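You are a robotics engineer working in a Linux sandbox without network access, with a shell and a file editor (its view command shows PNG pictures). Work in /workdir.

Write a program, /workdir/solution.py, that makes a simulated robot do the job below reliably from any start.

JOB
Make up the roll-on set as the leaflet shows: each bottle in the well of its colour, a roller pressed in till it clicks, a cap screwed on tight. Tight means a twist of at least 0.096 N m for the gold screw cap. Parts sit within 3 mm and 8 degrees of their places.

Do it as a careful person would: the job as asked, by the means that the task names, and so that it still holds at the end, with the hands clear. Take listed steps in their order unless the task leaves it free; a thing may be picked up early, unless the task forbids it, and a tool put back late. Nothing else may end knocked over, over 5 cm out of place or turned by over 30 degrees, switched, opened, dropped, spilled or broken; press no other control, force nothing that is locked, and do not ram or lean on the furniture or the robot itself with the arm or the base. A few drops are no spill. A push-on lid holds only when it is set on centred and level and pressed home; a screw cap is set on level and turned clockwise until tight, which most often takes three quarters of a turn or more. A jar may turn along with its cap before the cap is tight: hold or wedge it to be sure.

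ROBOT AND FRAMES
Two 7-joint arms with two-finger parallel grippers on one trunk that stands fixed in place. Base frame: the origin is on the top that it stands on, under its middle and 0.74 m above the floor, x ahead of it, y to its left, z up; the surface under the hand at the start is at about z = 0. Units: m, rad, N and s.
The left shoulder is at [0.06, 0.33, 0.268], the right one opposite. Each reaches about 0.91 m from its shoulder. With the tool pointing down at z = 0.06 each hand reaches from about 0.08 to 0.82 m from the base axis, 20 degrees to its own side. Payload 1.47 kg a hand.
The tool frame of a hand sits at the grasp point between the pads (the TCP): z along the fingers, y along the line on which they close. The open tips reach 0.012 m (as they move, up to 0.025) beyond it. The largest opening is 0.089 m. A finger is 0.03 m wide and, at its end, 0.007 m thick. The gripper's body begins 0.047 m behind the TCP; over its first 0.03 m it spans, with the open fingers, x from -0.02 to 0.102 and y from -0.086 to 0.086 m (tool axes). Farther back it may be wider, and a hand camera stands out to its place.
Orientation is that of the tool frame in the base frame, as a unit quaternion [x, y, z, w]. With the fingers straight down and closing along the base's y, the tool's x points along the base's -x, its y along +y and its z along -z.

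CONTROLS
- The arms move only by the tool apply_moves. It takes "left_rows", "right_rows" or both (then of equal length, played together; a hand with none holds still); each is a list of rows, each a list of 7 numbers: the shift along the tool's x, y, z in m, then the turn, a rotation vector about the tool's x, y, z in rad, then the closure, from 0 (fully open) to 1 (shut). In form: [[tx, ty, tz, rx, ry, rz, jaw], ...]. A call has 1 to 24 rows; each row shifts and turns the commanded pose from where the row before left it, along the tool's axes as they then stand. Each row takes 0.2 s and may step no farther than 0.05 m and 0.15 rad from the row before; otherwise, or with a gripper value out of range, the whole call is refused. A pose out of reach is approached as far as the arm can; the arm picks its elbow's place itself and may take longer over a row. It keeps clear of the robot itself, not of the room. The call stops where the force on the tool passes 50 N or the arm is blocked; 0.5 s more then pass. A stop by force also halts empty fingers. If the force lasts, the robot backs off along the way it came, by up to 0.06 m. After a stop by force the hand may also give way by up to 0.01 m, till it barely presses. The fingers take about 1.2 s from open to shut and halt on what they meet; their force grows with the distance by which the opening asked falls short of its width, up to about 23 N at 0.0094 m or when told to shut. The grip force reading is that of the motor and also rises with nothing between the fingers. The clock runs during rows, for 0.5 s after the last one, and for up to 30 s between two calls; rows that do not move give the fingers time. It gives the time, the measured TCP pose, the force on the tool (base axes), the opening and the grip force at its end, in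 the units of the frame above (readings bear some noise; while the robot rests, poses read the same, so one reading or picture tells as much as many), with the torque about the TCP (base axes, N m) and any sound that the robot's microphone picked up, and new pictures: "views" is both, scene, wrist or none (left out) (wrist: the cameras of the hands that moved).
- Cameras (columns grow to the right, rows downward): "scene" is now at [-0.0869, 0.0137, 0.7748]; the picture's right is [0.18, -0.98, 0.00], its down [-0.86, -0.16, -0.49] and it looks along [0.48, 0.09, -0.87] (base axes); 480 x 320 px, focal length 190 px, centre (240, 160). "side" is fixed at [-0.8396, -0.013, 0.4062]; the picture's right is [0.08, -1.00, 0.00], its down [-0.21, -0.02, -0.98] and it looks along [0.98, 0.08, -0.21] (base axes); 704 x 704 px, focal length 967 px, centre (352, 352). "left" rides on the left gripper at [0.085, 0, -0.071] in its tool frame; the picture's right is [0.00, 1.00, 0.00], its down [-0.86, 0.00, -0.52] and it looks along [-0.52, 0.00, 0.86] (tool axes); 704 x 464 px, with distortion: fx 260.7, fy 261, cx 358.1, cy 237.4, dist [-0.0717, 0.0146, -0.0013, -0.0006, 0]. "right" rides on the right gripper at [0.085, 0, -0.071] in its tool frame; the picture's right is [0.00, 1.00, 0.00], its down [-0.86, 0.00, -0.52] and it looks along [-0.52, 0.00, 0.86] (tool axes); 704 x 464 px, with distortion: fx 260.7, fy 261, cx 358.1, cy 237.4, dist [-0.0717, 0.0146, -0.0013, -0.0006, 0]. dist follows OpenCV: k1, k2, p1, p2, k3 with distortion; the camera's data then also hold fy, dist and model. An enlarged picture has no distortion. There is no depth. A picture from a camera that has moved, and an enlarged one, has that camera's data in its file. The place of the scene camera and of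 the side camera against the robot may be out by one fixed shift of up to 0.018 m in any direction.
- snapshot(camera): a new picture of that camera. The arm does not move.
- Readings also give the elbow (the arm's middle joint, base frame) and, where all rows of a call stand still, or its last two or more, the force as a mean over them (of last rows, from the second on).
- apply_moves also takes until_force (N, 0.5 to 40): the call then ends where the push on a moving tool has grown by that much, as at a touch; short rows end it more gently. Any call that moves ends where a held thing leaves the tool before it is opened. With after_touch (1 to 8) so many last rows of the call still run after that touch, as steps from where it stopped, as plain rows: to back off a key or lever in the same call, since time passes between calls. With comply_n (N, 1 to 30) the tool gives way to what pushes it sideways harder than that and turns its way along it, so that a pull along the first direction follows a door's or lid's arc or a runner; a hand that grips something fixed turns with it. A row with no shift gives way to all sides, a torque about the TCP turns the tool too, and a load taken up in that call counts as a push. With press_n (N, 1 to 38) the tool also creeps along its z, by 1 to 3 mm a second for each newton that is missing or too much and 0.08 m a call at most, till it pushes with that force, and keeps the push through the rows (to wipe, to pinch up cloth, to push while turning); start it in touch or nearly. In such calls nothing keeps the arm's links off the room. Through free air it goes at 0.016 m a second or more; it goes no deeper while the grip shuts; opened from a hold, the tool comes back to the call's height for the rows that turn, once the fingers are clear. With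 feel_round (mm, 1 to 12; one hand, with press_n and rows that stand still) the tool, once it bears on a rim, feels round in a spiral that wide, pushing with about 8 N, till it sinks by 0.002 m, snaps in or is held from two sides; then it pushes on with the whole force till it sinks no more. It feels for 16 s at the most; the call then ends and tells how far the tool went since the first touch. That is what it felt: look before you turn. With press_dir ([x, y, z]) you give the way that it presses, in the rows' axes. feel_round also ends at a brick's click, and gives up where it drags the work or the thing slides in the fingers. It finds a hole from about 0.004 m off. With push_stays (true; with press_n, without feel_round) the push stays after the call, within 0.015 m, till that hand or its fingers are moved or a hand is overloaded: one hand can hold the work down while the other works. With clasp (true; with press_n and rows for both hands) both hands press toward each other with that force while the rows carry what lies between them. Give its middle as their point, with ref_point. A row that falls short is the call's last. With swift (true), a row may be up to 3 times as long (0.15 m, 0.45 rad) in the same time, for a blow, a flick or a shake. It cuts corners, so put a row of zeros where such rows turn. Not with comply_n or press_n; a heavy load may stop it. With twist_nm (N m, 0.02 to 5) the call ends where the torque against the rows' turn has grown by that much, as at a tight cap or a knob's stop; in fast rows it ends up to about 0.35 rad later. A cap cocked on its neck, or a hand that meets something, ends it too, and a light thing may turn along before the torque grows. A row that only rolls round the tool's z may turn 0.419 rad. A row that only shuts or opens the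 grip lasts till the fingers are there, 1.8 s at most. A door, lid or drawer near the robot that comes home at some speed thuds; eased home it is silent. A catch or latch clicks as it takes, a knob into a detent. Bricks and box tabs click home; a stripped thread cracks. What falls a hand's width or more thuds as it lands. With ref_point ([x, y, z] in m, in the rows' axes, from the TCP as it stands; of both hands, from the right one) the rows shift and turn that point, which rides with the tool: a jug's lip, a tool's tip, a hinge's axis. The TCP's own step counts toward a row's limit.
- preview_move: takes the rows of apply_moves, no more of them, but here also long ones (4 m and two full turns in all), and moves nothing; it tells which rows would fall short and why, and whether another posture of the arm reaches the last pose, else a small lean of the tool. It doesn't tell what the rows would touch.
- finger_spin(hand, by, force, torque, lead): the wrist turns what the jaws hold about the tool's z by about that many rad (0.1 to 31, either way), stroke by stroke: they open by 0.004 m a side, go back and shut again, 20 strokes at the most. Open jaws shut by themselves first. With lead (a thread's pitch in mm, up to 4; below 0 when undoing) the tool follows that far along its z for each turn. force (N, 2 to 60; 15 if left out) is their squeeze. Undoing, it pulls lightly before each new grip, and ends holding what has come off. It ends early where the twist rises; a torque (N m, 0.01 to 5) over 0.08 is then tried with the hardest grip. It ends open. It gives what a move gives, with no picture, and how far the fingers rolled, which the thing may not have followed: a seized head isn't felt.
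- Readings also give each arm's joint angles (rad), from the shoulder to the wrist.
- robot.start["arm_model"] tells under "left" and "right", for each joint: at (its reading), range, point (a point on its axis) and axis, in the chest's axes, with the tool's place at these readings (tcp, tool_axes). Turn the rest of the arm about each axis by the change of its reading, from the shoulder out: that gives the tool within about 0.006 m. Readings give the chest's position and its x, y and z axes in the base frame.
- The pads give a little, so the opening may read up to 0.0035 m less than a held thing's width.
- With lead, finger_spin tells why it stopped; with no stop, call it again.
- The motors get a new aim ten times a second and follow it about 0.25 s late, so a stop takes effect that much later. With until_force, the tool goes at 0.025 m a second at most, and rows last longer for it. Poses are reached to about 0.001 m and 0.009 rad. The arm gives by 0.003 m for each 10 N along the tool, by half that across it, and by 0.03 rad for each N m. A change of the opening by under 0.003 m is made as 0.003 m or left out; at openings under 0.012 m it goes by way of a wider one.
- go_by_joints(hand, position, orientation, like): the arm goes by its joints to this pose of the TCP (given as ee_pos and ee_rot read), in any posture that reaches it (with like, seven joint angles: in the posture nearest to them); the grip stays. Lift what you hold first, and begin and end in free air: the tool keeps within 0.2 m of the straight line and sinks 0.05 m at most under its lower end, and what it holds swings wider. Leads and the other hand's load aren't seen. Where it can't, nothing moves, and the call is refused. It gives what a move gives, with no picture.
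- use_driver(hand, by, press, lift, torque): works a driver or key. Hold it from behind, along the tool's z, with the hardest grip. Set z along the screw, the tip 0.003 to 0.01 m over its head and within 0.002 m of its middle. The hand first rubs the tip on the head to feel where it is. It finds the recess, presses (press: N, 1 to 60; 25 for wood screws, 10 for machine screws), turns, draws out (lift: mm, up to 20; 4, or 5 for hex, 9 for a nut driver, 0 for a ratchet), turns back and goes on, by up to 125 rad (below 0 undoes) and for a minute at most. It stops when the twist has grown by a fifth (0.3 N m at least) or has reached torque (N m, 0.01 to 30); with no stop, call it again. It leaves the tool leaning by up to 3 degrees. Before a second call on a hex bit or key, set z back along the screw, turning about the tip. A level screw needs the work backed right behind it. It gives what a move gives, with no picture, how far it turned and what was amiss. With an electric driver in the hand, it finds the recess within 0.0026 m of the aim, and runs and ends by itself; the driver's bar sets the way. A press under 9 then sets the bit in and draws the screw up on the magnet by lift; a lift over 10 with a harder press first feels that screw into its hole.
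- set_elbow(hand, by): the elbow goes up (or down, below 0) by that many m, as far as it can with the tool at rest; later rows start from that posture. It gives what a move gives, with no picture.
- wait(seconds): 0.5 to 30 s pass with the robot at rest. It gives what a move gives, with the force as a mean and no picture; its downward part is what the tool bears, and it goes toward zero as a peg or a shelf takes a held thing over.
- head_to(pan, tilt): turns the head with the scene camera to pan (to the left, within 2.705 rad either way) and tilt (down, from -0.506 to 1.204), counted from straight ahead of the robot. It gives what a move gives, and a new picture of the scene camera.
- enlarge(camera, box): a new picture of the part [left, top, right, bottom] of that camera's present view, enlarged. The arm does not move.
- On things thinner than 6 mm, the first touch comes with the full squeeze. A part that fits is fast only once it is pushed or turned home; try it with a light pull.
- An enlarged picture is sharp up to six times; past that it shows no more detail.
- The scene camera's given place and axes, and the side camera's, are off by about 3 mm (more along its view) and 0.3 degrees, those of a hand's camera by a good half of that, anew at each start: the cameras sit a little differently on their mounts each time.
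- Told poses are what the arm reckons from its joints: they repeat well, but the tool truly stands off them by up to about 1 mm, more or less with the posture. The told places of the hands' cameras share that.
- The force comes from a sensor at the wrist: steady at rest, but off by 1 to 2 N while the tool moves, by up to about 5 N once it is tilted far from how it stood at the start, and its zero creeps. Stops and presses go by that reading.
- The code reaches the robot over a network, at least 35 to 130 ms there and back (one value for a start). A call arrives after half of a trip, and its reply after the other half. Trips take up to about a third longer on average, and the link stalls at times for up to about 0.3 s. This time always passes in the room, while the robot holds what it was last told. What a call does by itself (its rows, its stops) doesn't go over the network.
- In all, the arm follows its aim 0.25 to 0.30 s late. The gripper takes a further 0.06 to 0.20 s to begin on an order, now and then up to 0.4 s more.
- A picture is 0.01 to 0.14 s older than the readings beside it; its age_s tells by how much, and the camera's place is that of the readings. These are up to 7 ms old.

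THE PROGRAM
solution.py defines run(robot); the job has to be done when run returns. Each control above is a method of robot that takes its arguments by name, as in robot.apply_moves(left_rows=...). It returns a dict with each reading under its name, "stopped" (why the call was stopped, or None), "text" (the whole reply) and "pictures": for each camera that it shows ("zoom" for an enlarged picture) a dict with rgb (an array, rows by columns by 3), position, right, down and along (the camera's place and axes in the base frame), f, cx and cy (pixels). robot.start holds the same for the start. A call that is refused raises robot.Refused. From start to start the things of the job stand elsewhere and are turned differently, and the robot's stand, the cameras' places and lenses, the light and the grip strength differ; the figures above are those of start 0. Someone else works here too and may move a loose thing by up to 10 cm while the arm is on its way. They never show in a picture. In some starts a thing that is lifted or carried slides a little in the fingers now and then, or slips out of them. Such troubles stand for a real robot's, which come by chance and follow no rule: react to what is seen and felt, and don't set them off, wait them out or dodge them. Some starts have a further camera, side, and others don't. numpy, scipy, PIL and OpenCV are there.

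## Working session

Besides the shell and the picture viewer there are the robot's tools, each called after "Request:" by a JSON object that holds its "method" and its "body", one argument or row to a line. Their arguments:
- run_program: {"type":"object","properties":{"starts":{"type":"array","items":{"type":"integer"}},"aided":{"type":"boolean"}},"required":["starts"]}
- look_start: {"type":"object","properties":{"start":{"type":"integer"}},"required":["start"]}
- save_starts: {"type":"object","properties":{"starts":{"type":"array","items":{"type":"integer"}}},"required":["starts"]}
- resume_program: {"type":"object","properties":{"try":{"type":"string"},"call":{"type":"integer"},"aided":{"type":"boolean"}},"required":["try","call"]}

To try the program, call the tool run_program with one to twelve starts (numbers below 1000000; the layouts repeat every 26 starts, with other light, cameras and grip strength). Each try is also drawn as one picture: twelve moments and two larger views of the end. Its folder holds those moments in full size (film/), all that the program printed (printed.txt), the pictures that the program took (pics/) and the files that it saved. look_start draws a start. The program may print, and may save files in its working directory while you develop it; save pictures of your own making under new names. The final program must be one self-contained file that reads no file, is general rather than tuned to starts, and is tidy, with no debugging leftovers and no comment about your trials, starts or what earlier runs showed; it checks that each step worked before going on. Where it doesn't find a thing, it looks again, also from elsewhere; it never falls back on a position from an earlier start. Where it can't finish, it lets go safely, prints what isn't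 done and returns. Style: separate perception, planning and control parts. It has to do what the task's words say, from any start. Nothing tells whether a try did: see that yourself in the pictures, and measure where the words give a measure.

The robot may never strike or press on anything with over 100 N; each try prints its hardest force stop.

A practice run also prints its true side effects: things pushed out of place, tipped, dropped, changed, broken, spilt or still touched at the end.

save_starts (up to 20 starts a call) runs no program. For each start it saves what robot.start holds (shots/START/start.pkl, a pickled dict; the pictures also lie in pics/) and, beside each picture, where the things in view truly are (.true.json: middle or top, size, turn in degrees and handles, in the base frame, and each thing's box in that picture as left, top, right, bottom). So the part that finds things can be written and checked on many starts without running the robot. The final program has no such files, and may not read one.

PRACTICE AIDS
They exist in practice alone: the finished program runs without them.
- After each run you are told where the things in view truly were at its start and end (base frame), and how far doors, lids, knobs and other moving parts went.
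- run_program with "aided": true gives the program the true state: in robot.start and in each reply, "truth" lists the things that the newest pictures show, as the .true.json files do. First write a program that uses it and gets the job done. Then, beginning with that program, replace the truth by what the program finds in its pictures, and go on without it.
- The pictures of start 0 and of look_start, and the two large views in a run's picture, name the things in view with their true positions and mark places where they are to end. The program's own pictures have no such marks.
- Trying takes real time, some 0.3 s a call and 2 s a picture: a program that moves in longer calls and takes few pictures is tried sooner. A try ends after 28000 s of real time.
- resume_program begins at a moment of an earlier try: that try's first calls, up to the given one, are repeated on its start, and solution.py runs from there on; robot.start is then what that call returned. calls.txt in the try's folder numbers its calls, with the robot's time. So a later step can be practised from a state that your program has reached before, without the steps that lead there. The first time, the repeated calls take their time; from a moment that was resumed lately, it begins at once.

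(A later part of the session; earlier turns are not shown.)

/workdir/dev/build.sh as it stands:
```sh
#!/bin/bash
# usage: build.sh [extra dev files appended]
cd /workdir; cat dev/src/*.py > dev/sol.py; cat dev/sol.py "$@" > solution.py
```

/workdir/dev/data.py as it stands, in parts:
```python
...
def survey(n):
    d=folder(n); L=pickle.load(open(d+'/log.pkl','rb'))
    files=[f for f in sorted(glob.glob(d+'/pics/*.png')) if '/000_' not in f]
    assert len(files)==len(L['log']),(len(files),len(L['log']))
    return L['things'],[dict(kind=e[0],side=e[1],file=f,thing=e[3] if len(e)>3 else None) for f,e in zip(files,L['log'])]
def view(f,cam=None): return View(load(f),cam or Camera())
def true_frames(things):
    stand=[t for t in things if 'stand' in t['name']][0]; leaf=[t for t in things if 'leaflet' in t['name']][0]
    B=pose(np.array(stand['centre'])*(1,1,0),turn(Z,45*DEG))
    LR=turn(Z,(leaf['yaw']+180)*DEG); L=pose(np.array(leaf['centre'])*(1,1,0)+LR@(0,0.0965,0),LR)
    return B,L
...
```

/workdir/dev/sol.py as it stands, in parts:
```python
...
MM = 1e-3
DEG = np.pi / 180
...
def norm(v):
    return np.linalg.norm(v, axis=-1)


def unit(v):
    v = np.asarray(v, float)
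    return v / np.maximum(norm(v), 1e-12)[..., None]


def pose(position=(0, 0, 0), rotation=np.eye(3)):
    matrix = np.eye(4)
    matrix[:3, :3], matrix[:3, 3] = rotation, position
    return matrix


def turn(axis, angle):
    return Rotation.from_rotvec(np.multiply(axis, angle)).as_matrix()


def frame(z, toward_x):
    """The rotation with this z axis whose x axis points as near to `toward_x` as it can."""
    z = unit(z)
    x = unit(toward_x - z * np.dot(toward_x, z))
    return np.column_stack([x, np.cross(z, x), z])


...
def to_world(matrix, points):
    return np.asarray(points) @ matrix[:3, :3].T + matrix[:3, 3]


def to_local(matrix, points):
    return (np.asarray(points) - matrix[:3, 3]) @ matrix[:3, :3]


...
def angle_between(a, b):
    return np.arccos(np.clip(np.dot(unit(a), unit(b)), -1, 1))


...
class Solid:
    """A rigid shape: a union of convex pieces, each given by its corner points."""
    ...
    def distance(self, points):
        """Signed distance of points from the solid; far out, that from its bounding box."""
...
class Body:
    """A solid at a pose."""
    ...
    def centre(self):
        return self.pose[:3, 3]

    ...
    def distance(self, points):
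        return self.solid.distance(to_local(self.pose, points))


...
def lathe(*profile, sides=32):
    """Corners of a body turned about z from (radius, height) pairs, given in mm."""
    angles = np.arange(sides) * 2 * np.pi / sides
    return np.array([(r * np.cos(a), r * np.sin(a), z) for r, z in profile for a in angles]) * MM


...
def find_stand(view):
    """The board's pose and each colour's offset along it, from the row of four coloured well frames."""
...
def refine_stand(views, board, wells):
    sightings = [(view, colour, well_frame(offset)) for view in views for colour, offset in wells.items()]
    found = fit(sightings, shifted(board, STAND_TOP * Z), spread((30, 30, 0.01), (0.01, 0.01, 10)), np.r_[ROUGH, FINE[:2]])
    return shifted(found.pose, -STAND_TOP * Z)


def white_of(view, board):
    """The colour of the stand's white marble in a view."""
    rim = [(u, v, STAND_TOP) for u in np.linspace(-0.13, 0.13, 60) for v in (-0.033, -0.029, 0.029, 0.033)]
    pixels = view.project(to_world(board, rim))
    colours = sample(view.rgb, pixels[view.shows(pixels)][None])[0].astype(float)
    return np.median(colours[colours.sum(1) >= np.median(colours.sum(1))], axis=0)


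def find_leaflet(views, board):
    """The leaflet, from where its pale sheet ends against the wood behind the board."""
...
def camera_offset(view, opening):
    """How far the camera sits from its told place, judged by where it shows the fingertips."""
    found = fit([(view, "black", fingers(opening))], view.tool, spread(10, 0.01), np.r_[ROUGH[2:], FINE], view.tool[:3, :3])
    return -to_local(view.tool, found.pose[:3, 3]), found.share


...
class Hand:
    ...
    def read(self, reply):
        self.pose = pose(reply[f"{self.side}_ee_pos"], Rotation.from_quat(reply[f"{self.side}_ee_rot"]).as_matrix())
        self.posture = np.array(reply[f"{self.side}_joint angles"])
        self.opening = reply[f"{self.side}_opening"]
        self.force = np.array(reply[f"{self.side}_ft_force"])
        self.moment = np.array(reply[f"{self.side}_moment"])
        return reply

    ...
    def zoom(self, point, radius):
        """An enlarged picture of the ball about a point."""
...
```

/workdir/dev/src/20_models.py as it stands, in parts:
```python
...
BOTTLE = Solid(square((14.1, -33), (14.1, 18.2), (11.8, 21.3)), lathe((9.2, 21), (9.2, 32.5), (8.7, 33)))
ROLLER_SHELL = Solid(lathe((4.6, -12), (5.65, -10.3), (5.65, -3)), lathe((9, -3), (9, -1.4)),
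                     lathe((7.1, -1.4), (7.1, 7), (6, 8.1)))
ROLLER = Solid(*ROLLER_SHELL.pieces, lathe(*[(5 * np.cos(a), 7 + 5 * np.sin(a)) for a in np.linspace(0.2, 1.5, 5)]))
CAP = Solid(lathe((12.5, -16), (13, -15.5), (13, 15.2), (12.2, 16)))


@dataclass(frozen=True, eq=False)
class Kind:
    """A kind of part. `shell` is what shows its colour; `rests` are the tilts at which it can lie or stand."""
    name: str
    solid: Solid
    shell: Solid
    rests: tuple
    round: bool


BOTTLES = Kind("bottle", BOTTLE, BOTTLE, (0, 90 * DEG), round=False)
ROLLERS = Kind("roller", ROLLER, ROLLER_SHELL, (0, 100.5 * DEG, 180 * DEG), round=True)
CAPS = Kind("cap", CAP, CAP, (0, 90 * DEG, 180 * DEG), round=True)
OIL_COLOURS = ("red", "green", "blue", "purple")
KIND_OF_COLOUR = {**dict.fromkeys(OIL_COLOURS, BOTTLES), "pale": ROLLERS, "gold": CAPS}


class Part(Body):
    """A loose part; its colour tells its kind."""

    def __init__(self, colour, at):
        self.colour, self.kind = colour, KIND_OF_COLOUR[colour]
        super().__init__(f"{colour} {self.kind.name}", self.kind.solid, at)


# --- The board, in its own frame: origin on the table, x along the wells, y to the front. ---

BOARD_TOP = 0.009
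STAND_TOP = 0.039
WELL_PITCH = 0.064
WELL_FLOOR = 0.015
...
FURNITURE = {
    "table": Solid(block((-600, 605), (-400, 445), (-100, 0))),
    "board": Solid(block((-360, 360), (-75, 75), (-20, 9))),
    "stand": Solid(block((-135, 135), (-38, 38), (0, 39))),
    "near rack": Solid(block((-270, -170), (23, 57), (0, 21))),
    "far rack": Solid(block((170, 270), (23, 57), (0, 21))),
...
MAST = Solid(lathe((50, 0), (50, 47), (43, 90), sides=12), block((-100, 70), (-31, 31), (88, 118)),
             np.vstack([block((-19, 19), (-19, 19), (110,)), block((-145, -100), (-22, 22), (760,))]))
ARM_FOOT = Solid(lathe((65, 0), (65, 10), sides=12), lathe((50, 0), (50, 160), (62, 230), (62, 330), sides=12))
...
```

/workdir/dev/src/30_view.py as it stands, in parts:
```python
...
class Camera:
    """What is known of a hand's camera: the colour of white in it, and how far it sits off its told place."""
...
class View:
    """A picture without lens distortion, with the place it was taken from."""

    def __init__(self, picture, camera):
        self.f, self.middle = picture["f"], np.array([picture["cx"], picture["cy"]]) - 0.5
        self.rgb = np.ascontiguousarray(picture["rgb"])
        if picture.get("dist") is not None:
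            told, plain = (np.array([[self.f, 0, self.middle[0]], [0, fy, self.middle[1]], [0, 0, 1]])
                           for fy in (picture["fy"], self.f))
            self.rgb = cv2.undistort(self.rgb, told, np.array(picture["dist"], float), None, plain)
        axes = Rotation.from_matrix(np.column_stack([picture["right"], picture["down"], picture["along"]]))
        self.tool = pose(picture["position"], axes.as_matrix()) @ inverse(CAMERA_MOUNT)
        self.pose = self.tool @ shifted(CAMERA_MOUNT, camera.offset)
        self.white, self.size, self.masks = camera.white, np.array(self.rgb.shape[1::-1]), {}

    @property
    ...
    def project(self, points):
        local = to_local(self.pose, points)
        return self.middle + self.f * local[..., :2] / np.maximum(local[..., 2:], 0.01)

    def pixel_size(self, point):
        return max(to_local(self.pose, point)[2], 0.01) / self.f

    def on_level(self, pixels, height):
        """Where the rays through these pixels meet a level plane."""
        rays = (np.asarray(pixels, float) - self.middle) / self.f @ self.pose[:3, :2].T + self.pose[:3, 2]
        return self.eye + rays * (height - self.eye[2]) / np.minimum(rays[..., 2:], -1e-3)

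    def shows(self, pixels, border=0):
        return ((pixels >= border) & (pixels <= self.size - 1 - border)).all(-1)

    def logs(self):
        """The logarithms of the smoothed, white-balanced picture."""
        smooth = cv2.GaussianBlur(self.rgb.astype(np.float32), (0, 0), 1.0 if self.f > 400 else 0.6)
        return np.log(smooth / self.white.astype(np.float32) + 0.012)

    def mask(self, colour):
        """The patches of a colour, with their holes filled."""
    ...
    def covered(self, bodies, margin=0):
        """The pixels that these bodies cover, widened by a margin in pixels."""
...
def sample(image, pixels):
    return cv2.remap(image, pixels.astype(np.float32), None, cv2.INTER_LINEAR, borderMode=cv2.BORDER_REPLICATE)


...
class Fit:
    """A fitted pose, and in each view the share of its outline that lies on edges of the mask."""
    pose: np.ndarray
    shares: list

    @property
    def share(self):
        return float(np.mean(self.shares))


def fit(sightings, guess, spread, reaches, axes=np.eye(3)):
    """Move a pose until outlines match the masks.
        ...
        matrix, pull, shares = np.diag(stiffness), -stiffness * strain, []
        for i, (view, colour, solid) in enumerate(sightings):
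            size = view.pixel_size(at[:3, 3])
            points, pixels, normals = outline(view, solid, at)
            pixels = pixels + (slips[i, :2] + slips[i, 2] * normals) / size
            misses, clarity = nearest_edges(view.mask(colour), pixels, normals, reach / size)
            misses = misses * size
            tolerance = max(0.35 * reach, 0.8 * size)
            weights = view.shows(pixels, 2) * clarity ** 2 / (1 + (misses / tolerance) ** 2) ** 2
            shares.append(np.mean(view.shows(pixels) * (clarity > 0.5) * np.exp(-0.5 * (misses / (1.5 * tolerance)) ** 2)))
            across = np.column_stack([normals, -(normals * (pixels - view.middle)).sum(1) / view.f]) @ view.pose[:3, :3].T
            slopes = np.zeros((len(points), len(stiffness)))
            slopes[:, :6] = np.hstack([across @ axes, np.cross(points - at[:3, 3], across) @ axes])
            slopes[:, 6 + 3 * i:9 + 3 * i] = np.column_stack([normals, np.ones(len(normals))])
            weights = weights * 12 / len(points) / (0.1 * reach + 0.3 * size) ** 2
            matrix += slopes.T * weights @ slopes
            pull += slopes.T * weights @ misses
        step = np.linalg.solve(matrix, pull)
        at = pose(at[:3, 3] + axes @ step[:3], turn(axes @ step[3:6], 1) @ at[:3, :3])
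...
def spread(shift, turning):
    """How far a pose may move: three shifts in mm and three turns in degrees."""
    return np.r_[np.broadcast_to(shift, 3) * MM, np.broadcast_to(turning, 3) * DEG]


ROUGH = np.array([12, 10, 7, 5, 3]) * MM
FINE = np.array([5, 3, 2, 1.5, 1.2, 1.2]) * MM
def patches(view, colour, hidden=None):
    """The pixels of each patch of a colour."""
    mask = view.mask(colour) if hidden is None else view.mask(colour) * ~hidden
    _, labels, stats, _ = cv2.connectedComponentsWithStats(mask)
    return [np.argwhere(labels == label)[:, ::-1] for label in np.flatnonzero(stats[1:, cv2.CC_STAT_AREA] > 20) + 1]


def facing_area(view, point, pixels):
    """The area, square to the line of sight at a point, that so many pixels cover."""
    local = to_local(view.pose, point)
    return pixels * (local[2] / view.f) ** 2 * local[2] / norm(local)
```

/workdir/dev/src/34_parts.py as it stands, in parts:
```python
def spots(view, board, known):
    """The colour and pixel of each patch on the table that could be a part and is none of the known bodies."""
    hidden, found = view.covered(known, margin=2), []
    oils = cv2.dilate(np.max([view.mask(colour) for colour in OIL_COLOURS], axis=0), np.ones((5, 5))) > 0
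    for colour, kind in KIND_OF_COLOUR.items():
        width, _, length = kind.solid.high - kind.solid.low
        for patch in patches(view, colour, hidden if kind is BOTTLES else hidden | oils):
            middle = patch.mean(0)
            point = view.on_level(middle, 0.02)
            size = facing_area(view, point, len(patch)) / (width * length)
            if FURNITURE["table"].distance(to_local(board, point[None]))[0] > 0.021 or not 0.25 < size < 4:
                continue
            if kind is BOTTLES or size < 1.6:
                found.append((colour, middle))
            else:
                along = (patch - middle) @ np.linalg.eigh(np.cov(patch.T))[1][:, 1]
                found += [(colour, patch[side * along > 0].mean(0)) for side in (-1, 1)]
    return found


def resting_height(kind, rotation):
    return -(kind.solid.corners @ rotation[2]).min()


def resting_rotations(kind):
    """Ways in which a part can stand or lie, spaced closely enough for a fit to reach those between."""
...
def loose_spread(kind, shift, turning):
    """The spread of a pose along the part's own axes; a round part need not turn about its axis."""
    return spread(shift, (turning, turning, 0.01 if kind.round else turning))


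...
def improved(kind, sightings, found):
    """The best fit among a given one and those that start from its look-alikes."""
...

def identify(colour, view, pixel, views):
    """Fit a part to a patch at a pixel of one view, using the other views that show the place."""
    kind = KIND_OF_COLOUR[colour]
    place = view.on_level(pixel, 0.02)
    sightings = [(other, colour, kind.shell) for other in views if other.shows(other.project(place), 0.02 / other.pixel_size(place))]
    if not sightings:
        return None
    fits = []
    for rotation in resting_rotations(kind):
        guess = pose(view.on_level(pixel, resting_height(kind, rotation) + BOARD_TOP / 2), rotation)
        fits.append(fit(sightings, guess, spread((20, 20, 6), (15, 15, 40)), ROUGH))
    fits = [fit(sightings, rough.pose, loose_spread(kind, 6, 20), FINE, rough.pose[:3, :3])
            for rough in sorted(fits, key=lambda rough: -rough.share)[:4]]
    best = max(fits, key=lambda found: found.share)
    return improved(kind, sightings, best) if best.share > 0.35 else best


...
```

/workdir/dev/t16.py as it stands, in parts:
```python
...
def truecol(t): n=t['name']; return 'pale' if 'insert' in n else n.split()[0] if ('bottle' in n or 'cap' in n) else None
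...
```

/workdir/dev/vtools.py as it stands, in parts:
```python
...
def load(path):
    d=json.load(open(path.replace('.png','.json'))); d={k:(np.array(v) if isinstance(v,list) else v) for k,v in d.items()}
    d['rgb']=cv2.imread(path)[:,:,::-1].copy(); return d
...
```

View /workdir/dev/m1.png

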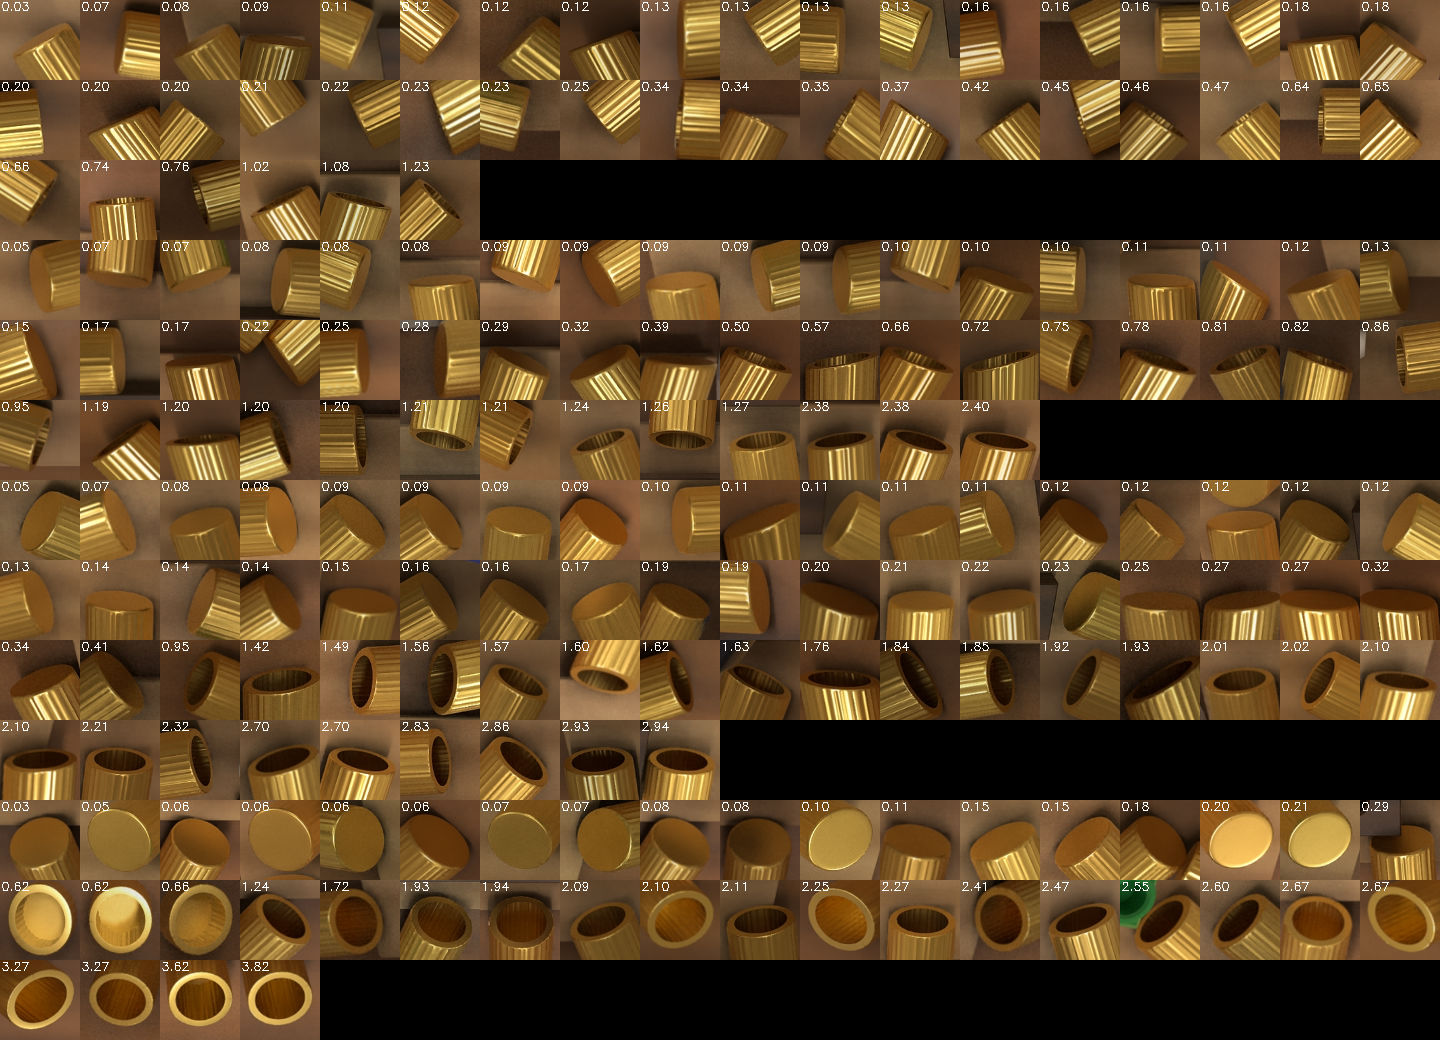

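```bash
cd /workdir/dev; export OMP_NUM_THREADS=1 OPENBLAS_NUM_THREADS=1; python - <<'E'
s=open('src/20_models.py').read()
a=s.index("@dataclass(frozen=True"); b=s.index("OIL_COLOURS =")
s=s[:a]+'''@dataclass(frozen=True, eq=False)
class Kind:
    """A kind of part.

    `shell` is the portion that shows its colour, and `rests` are the tilts at which it can lie or stand.
    The hand that fits it holds it from the top down to the height `upper`; a hand that passes it on
    holds it from the bottom up to `lower`. `widths` are those of its upper, lower and widest portion.
    """
    name: str
    solid: Solid
    shell: Solid
    rests: tuple
    round: bool
    upper: float
    lower: float
    widths: tuple

    @property
    def length(self):
        return 2 * self.solid.high[2]


BOTTLES = Kind("bottle", BOTTLE, BOTTLE, (0, 90 * DEG), False, 2 * MM, -3 * MM, (0.028, 0.028, 0.028))
ROLLERS = Kind("roller", ROLLER, ROLLER_SHELL, (0, 100.5 * DEG, 180 * DEG), True, -1 * MM, -4.3 * MM, (0.014, 0.011, 0.018))
CAPS = Kind("cap", CAP, CAP, (0, 90 * DEG, 180 * DEG), True, -1 * MM, -4.5 * MM, (0.026, 0.026, 0.026))
'''+s[b:]
s=s.replace('''class Part(Body):
    """A loose part; its colour tells its kind."""

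    def __init__(self, colour, at):
        self.colour, self.kind = colour, KIND_OF_COLOUR[colour]
''','''class Part(Body):
    """A part of the set. Its colour tells its kind; `flat` says that it rests on a level surface."""

    def __init__(self, colour, at, flat=False):
        self.colour, self.kind, self.flat = colour, KIND_OF_COLOUR[colour], flat
''')
s=s.replace("STAND_TOP = 0.039\n","RACK_TOP = 0.021\nSTAND_TOP = 0.039\n")
open('src/20_models.py','w').write(s)

s=open('src/30_view.py').read()
s=s.replace('''    """A picture without lens distortion, with the place it was taken from."""
''','''    """A picture without lens distortion, with the place it was taken from and the bodies that screen it."""
''')
s=s.replace('''        self.white, self.size, self.masks = camera.white, np.array(self.rgb.shape[1::-1]), {}
''','''        self.white, self.size = camera.white, np.array(self.rgb.shape[1::-1])
        self.masks, self.screens = {}, []
''')
s=s.replace('''    def logs(self):''','''    def unscreened(self, points):
        rays = points + np.linspace(0, 0.08, 30)[:, None, None] * unit(self.eye - points)
        clear = np.ones(len(points), bool)
        for screen in self.screens:
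            clear &= screen.distance(rays).min(0) > -0.2 * MM
        return clear

    def logs(self):''')
s=s.replace('''            weights = view.shows(pixels, 2) * clarity ** 2 / (1 + (misses / tolerance) ** 2) ** 2
            shares.append(np.mean(view.shows(pixels) * (clarity > 0.5) * np.exp(-0.5 * (misses / (1.5 * tolerance)) ** 2)))
''','''            seen = view.shows(pixels, 2) & view.unscreened(points)
            weights = seen * clarity ** 2 / (1 + (misses / tolerance) ** 2) ** 2
            matches = seen * (clarity > 0.5) * np.exp(-0.5 * (misses / (1.5 * tolerance)) ** 2)
            shares.append(matches.sum() / max(seen.sum(), (0.3 if view.screens else 0.8) * len(seen)))
''')
s=s.replace("and in each view the share of its outline that lies on edges of the mask","and in each view the share of its visible outline that lies on edges of the mask")
open('src/30_view.py','w').write(s)

s=open('src/34_parts.py').read()
a=s.index("def spots("); b=s.index("def resting_height")
s=s[:a]+'''GOOD_SHARE = 0.6


def spots(view, colour, board, known):
    """The pixel of each patch on the table that could be a part of this colour and is none of the known bodies."""
    kind, hidden, found = KIND_OF_COLOUR[colour], view.covered(known, margin=2), []
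    if kind is not BOTTLES:
        hidden |= cv2.dilate(np.max([view.mask(oil) for oil in OIL_COLOURS], axis=0), np.ones((5, 5))) > 0
    for patch in patches(view, colour, hidden):
        middle = patch.mean(0)
        point = view.on_level(middle, 0.02)
        size = facing_area(view, point, len(patch)) / (kind.widths[2] * kind.length)
        if FURNITURE["table"].distance(to_local(board, point[None]))[0] > 0.021 or not 0.25 < size < 4:
            continue
        if kind is BOTTLES or size < 1.6:
            found.append(middle)
        else:
            along = (patch - middle) @ np.linalg.eigh(np.cov(patch.T))[1][:, 1]
            found += [patch[side * along > 0].mean(0) for side in (-1, 1)]
    return found


'''+s[b:]
a=s.index("def identify(")
s=s[:a]+'''def identify(colour, view, pixel, views, board):
    """The part that makes a patch at a pixel of one view, fitted in the views that show its place; or None."""
    kind, place = KIND_OF_COLOUR[colour], view.on_level(pixel, 0.02)
    views = [other for other in views if other.shows(other.project(place), 0.02 / other.pixel_size(place))]
    sightings = [(other, colour, kind.shell) for other in views]
    if not sightings:
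        return None
    fits = []
    for rotation in resting_rotations(kind):
        guess = pose(view.on_level(pixel, resting_height(kind, rotation) + BOARD_TOP / 2), rotation)
        fits.append(fit(sightings, guess, spread((20, 20, 6), (15, 15, 40)), ROUGH))
    fits = [fit(sightings, rough.pose, loose_spread(kind, 6, 20), FINE, rough.pose[:3, :3])
            for rough in sorted(fits, key=lambda rough: -rough.share)[:4]]
    best = max(fits, key=lambda found: found.share)
    best = improved(kind, sightings, best) if best.share > 0.35 else best
    if best.share < GOOD_SHARE and max(best.shares) < GOOD_SHARE + 0.15:
        return None
    return right_way_round(at_rest(Part(colour, best.pose), sightings, best.share, board), views)


def at_rest(part, sightings, share, board):
    """The part laid flat on the surface under it, if the views agree with that; else as it is."""
    kind, tilt = part.kind, angle_between(part.axis, Z)
    rest = min(kind.rests, key=lambda rest: abs(rest - tilt))
    standing = abs(np.sin(rest)) < 0.1
    axis = np.cos(rest) * Z + np.sin(rest) * unit(part.axis * (1, 1, 0))
    rotation = frame(axis, part.pose[:3, 0] if standing else Z)
    under = to_local(board, part.centre * (1, 1, 0))[None]
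    level = max(solid.high[2] for name, solid in FURNITURE.items() if name == "table" or solid.distance(under)[0] < 1e-6)
    height = level + resting_height(kind, rotation)
    if kind is ROLLERS and rest == 0 and level == RACK_TOP:
        height = level - FLANGE_UNDERSIDE
    if abs(rest - tilt) > (15 if standing else 7) * DEG or abs(height - part.centre[2]) > 6 * MM:
        return part
    found = fit(sightings, pose((*part.centre[:2], height), rotation), flat_spread(3), FINE)
    return Part(part.colour, found.pose, flat=True) if found.share > share - 0.04 else part


def flat_spread(shift):
    return spread((shift, shift, 0.3), (0.3, 0.3, 10))


def right_way_round(part, views):
    """A cap's outline is the same from both ends: turn it so that its open end is where the views show it."""
    if part.kind is CAPS and sum(mouth_evidence(view, part.pose) for view in views) < 0:
        return Part(part.colour, part.pose @ pose(rotation=turn(X, np.pi)), part.flat)
    return part


def mouth_evidence(view, cap):
    """How much a view speaks for the cap's open end being where its pose has it (below 0: against)."""
    toward = unit(to_local(cap, view.eye))[2]
    angles = np.linspace(0, 2 * np.pi, 40, endpoint=False)
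    rings = np.array([[(r * np.cos(a), r * np.sin(a), np.sign(toward) * CAP.high[2]) for a in angles] for r in (8 * MM, 11 * MM)])
    pixels = view.project(to_world(cap, rings))
    if not view.shows(pixels).all() or (sample(view.mask("gold"), pixels[1:]) > 0).mean() < 0.7:
        return 0.0
    inner, rim = sample(view.logs(), pixels)
    contrast = np.percentile(norm(inner - rim), 60)
    return -toward * abs(toward) * np.clip(np.log(contrast / 0.45 + 1e-3), -1, 1)


def refit(part, view):
    """The part as a close view shows it, or None if it is not where it was."""
    freedom = flat_spread(3) if part.flat else spread((2.5, 2.5, 2), 4)
    found = fit([(view, part.colour, part.kind.shell)], part.pose, freedom, FINE)
    if found.share < GOOD_SHARE or norm(found.pose[:3, 3] - part.centre) > 5 * MM:
        return None
    return Part(part.colour, found.pose, part.flat)


def find_parts(colours, stations, board, known):
    """The parts of these colours; each station is a wide view and the enlarged views taken with it."""
    parts = []
    for colour, (wide, _), _ in itertools.product(colours, stations, range(2)):
        for pixel in spots(wide, colour, board, known + parts):
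            place = wide.on_level(pixel, 0.02)
            views = [min(zooms, key=lambda zoom: norm(zoom.project(place) - zoom.size / 2)) for _, zooms in stations if zooms]
            part = identify(colour, wide, pixel, views, board)
            if part and all(other.distance(part.centre[None])[0] > 0.003 for other in known + parts if isinstance(other, Part)):
                parts.append(part)
    return parts


'''
open('src/34_parts.py','w').write(s)
s=open('src/20_models.py').read()
s=s.replace("CAP = Solid(lathe((12.5","FLANGE_UNDERSIDE = -3 * MM\nCAP = Solid(lathe((12.5")
open('src/20_models.py','w').write(s)
E
cat > t23.py <<'E'
from data import *
from t16 import truecol
import time,multiprocessing
cv2.setNumThreads(1)
def one(n):
    T,S=survey(n); B,L=true_frames(T); t0=time.time()
    wide=[e for e in S if e['kind']=='wide']
    cams={e['side']:Camera(white_of(view(e['file']),B)) for e in wide[:2]}
    for e in S:
        if e['kind']=='fingers': cams[e['side']].offset=camera_offset(view(e['file'],cams[e['side']]),e['thing'])[0]
    st=[]
    for e in S:
        if e['kind']=='wide': st.append((view(e['file'],cams[e['side']]),[]))
        elif e['kind']=='zoom': st[-1][1].append(view(e['file'],cams[e['side']]))
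    V=[w for w,_ in st]
    board,wells=find_stand(V[0]); board=refine_stand(V,board,wells); lf=find_leaflet(V,board)
    pan=pickle.load(open(f'/workdir/shots/{n}/start.pkl','rb'))['head pan, tilt'][0]
    known=[Body('stand',FURNITURE['stand'],board),lf,Body('mast',MAST,pose(rotation=turn(Z,pan)))]+[Body('f',ARM_FOOT,pose((0.06,s*0.33,0))) for s in (-1,1)]
    parts=find_parts(list(KIND_OF_COLOUR),st,board,known); out=[]; rec=[]; keep=list(parts)
    for t in T:
        c=truecol(t)
        if not c: continue
        cand=[p for p in parts if p.colour==c and norm(p.centre-t['centre'])<0.012]
        if not cand: out.append('%d MISSING %s %s'%(n,t['name'],t['centre'])); continue
        p=cand[0]; parts.remove(p); e=(p.centre-t['centre'])*1e3; tilt=angle_between(p.axis,Z)/DEG
        rec.append((c,e,tilt-t['tilt']))
        if norm(e)>3 or abs(tilt-t['tilt'])>3 or not p.flat: out.append('%d  %s %s %s tilt %.0f/%d %s'%(n,c,t['centre'],e.round(1),tilt,t['tilt'],p.flat))
    for p in parts: out.append('%d EXTRA %s %s'%(n,p.name,p.centre.round(3)))
    return out,rec,dict(board=board,wells=wells,leaflet=lf.pose,pan=pan,parts=[(p.colour,p.pose,p.flat) for p in keep],t=time.time()-t0)
if __name__=='__main__':
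    R=[];W=[]
    for out,rec,w in multiprocessing.Pool(2).imap(one,[int(a) for a in sys.argv[1:]] or range(26)): out and print('\n'.join(out)); R+=rec; W.append(w)
    if len(W)==26: pickle.dump(W,open('worlds.pkl','wb'))
    for k in (BOTTLES,ROLLERS,CAPS):
        r=[x for x in R if KIND_OF_COLOUR[x[0]] is k]; E=np.array([x[1] for x in r]); print(k.name,len(r),E.mean(0),E.std(0),'tilt',np.std([x[2] for x in r]).round(1))
    print(max(w['t'] for w in W))
E
./build.sh; python t23.py
```

```text
0  pale [0.393, 0.312, 0.009] [ 1.2 -1.5 -1.9] tilt 83/83 False
5  pale [0.33, -0.068, 0.009] [-1.   1.   2.5] tilt 67/68 False
8  gold [0.164, 0.014, 0.018] [ 0.1 -0.4 -1.2] tilt 71/70 False
10  gold [0.115, -0.168, 0.018] [-1.7 -0.6 -4.2] tilt 110/111 False
11  purple [0.523, 0.161, 0.033] [-0.5 -0.9 -0. ] tilt 59/60 False
11  gold [0.066, -0.118, 0.018] [ 0.3  0.5 -0.2] tilt 68/67 False
12  gold [0.159, -0.246, 0.013] [ 3.2 -0.4  0. ] tilt 90/90 True
12  gold [0.134, -0.02, 0.018] [ 2.4 -0.1  0.4] tilt 113/114 False
13  red [0.28, -0.089, 0.028] [ 0.5 -1.9 -1.3] tilt 61/61 False
13  gold [0.425, 0.341, 0.018] [ 0.8 -0.6 -1.4] tilt 114/115 False
14  red [0.391, 0.019, 0.024] [ 0.7 -0.1  1. ] tilt 70/69 False
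15  purple [0.414, -0.02, 0.03] [-0.1 -0.8  0. ] tilt 55/55 False
15  red [0.292, -0.137, 0.033] [-1.   0.4 -0.7] tilt 44/44 False
15  gold [0.129, -0.143, 0.022] [0.5 0.9 0.5] tilt 95/90 False
16  gold [0.151, 0.076, 0.017] [1.3 0.6 2.9] tilt 74/73 False
17  pale [0.519, 0.402, 0.018] [-2.6  1.5 -0.5] tilt 100/101 True
17  gold [0.279, 0.202, 0.017] [-0.2  0.5  1.1] tilt 107/108 False
18  gold [0.401, 0.322, 0.017] [ 1.5  1.3 -0. ] tilt 72/70 False
20  pale [0.141, -0.078, 0.024] [-0.2  0.7 -0.1] tilt 11/0 False
21  green [0.098, 0.076, 0.014] [ 0.2 -0.6  2.8] tilt 91/90 False
21  pale [0.4, 0.009, 0.009] [-0.2  0.4  2.2] tilt 70/71 False
21  gold [0.4, 0.431, 0.013] [ 0.6  2.5 -3.8] tilt 92/90 False
22  pale [0.371, 0.026, 0.009] [0.5 0.5 3.1] tilt 67/67 False
22  gold [0.132, 0.056, 0.017] [ 2.2 -1.5 -0. ] tilt 73/72 False
22  gold [0.151, -0.075, 0.022] [ 3.1 -2.1  0. ] tilt 90/90 True
bottle 104 [ 0.0969 -0.1959  0.0915] [0.8186 0.7742 0.3274] tilt 0.2
roller 102 [ 0.0946 -0.0992  0.1834] [0.8621 0.7618 0.6747] tilt 1.2
cap 104 [ 0.2933 -0.1388 -0.0652] [0.8931 0.9089 0.6562] tilt 0.6
8.619062662124634
```

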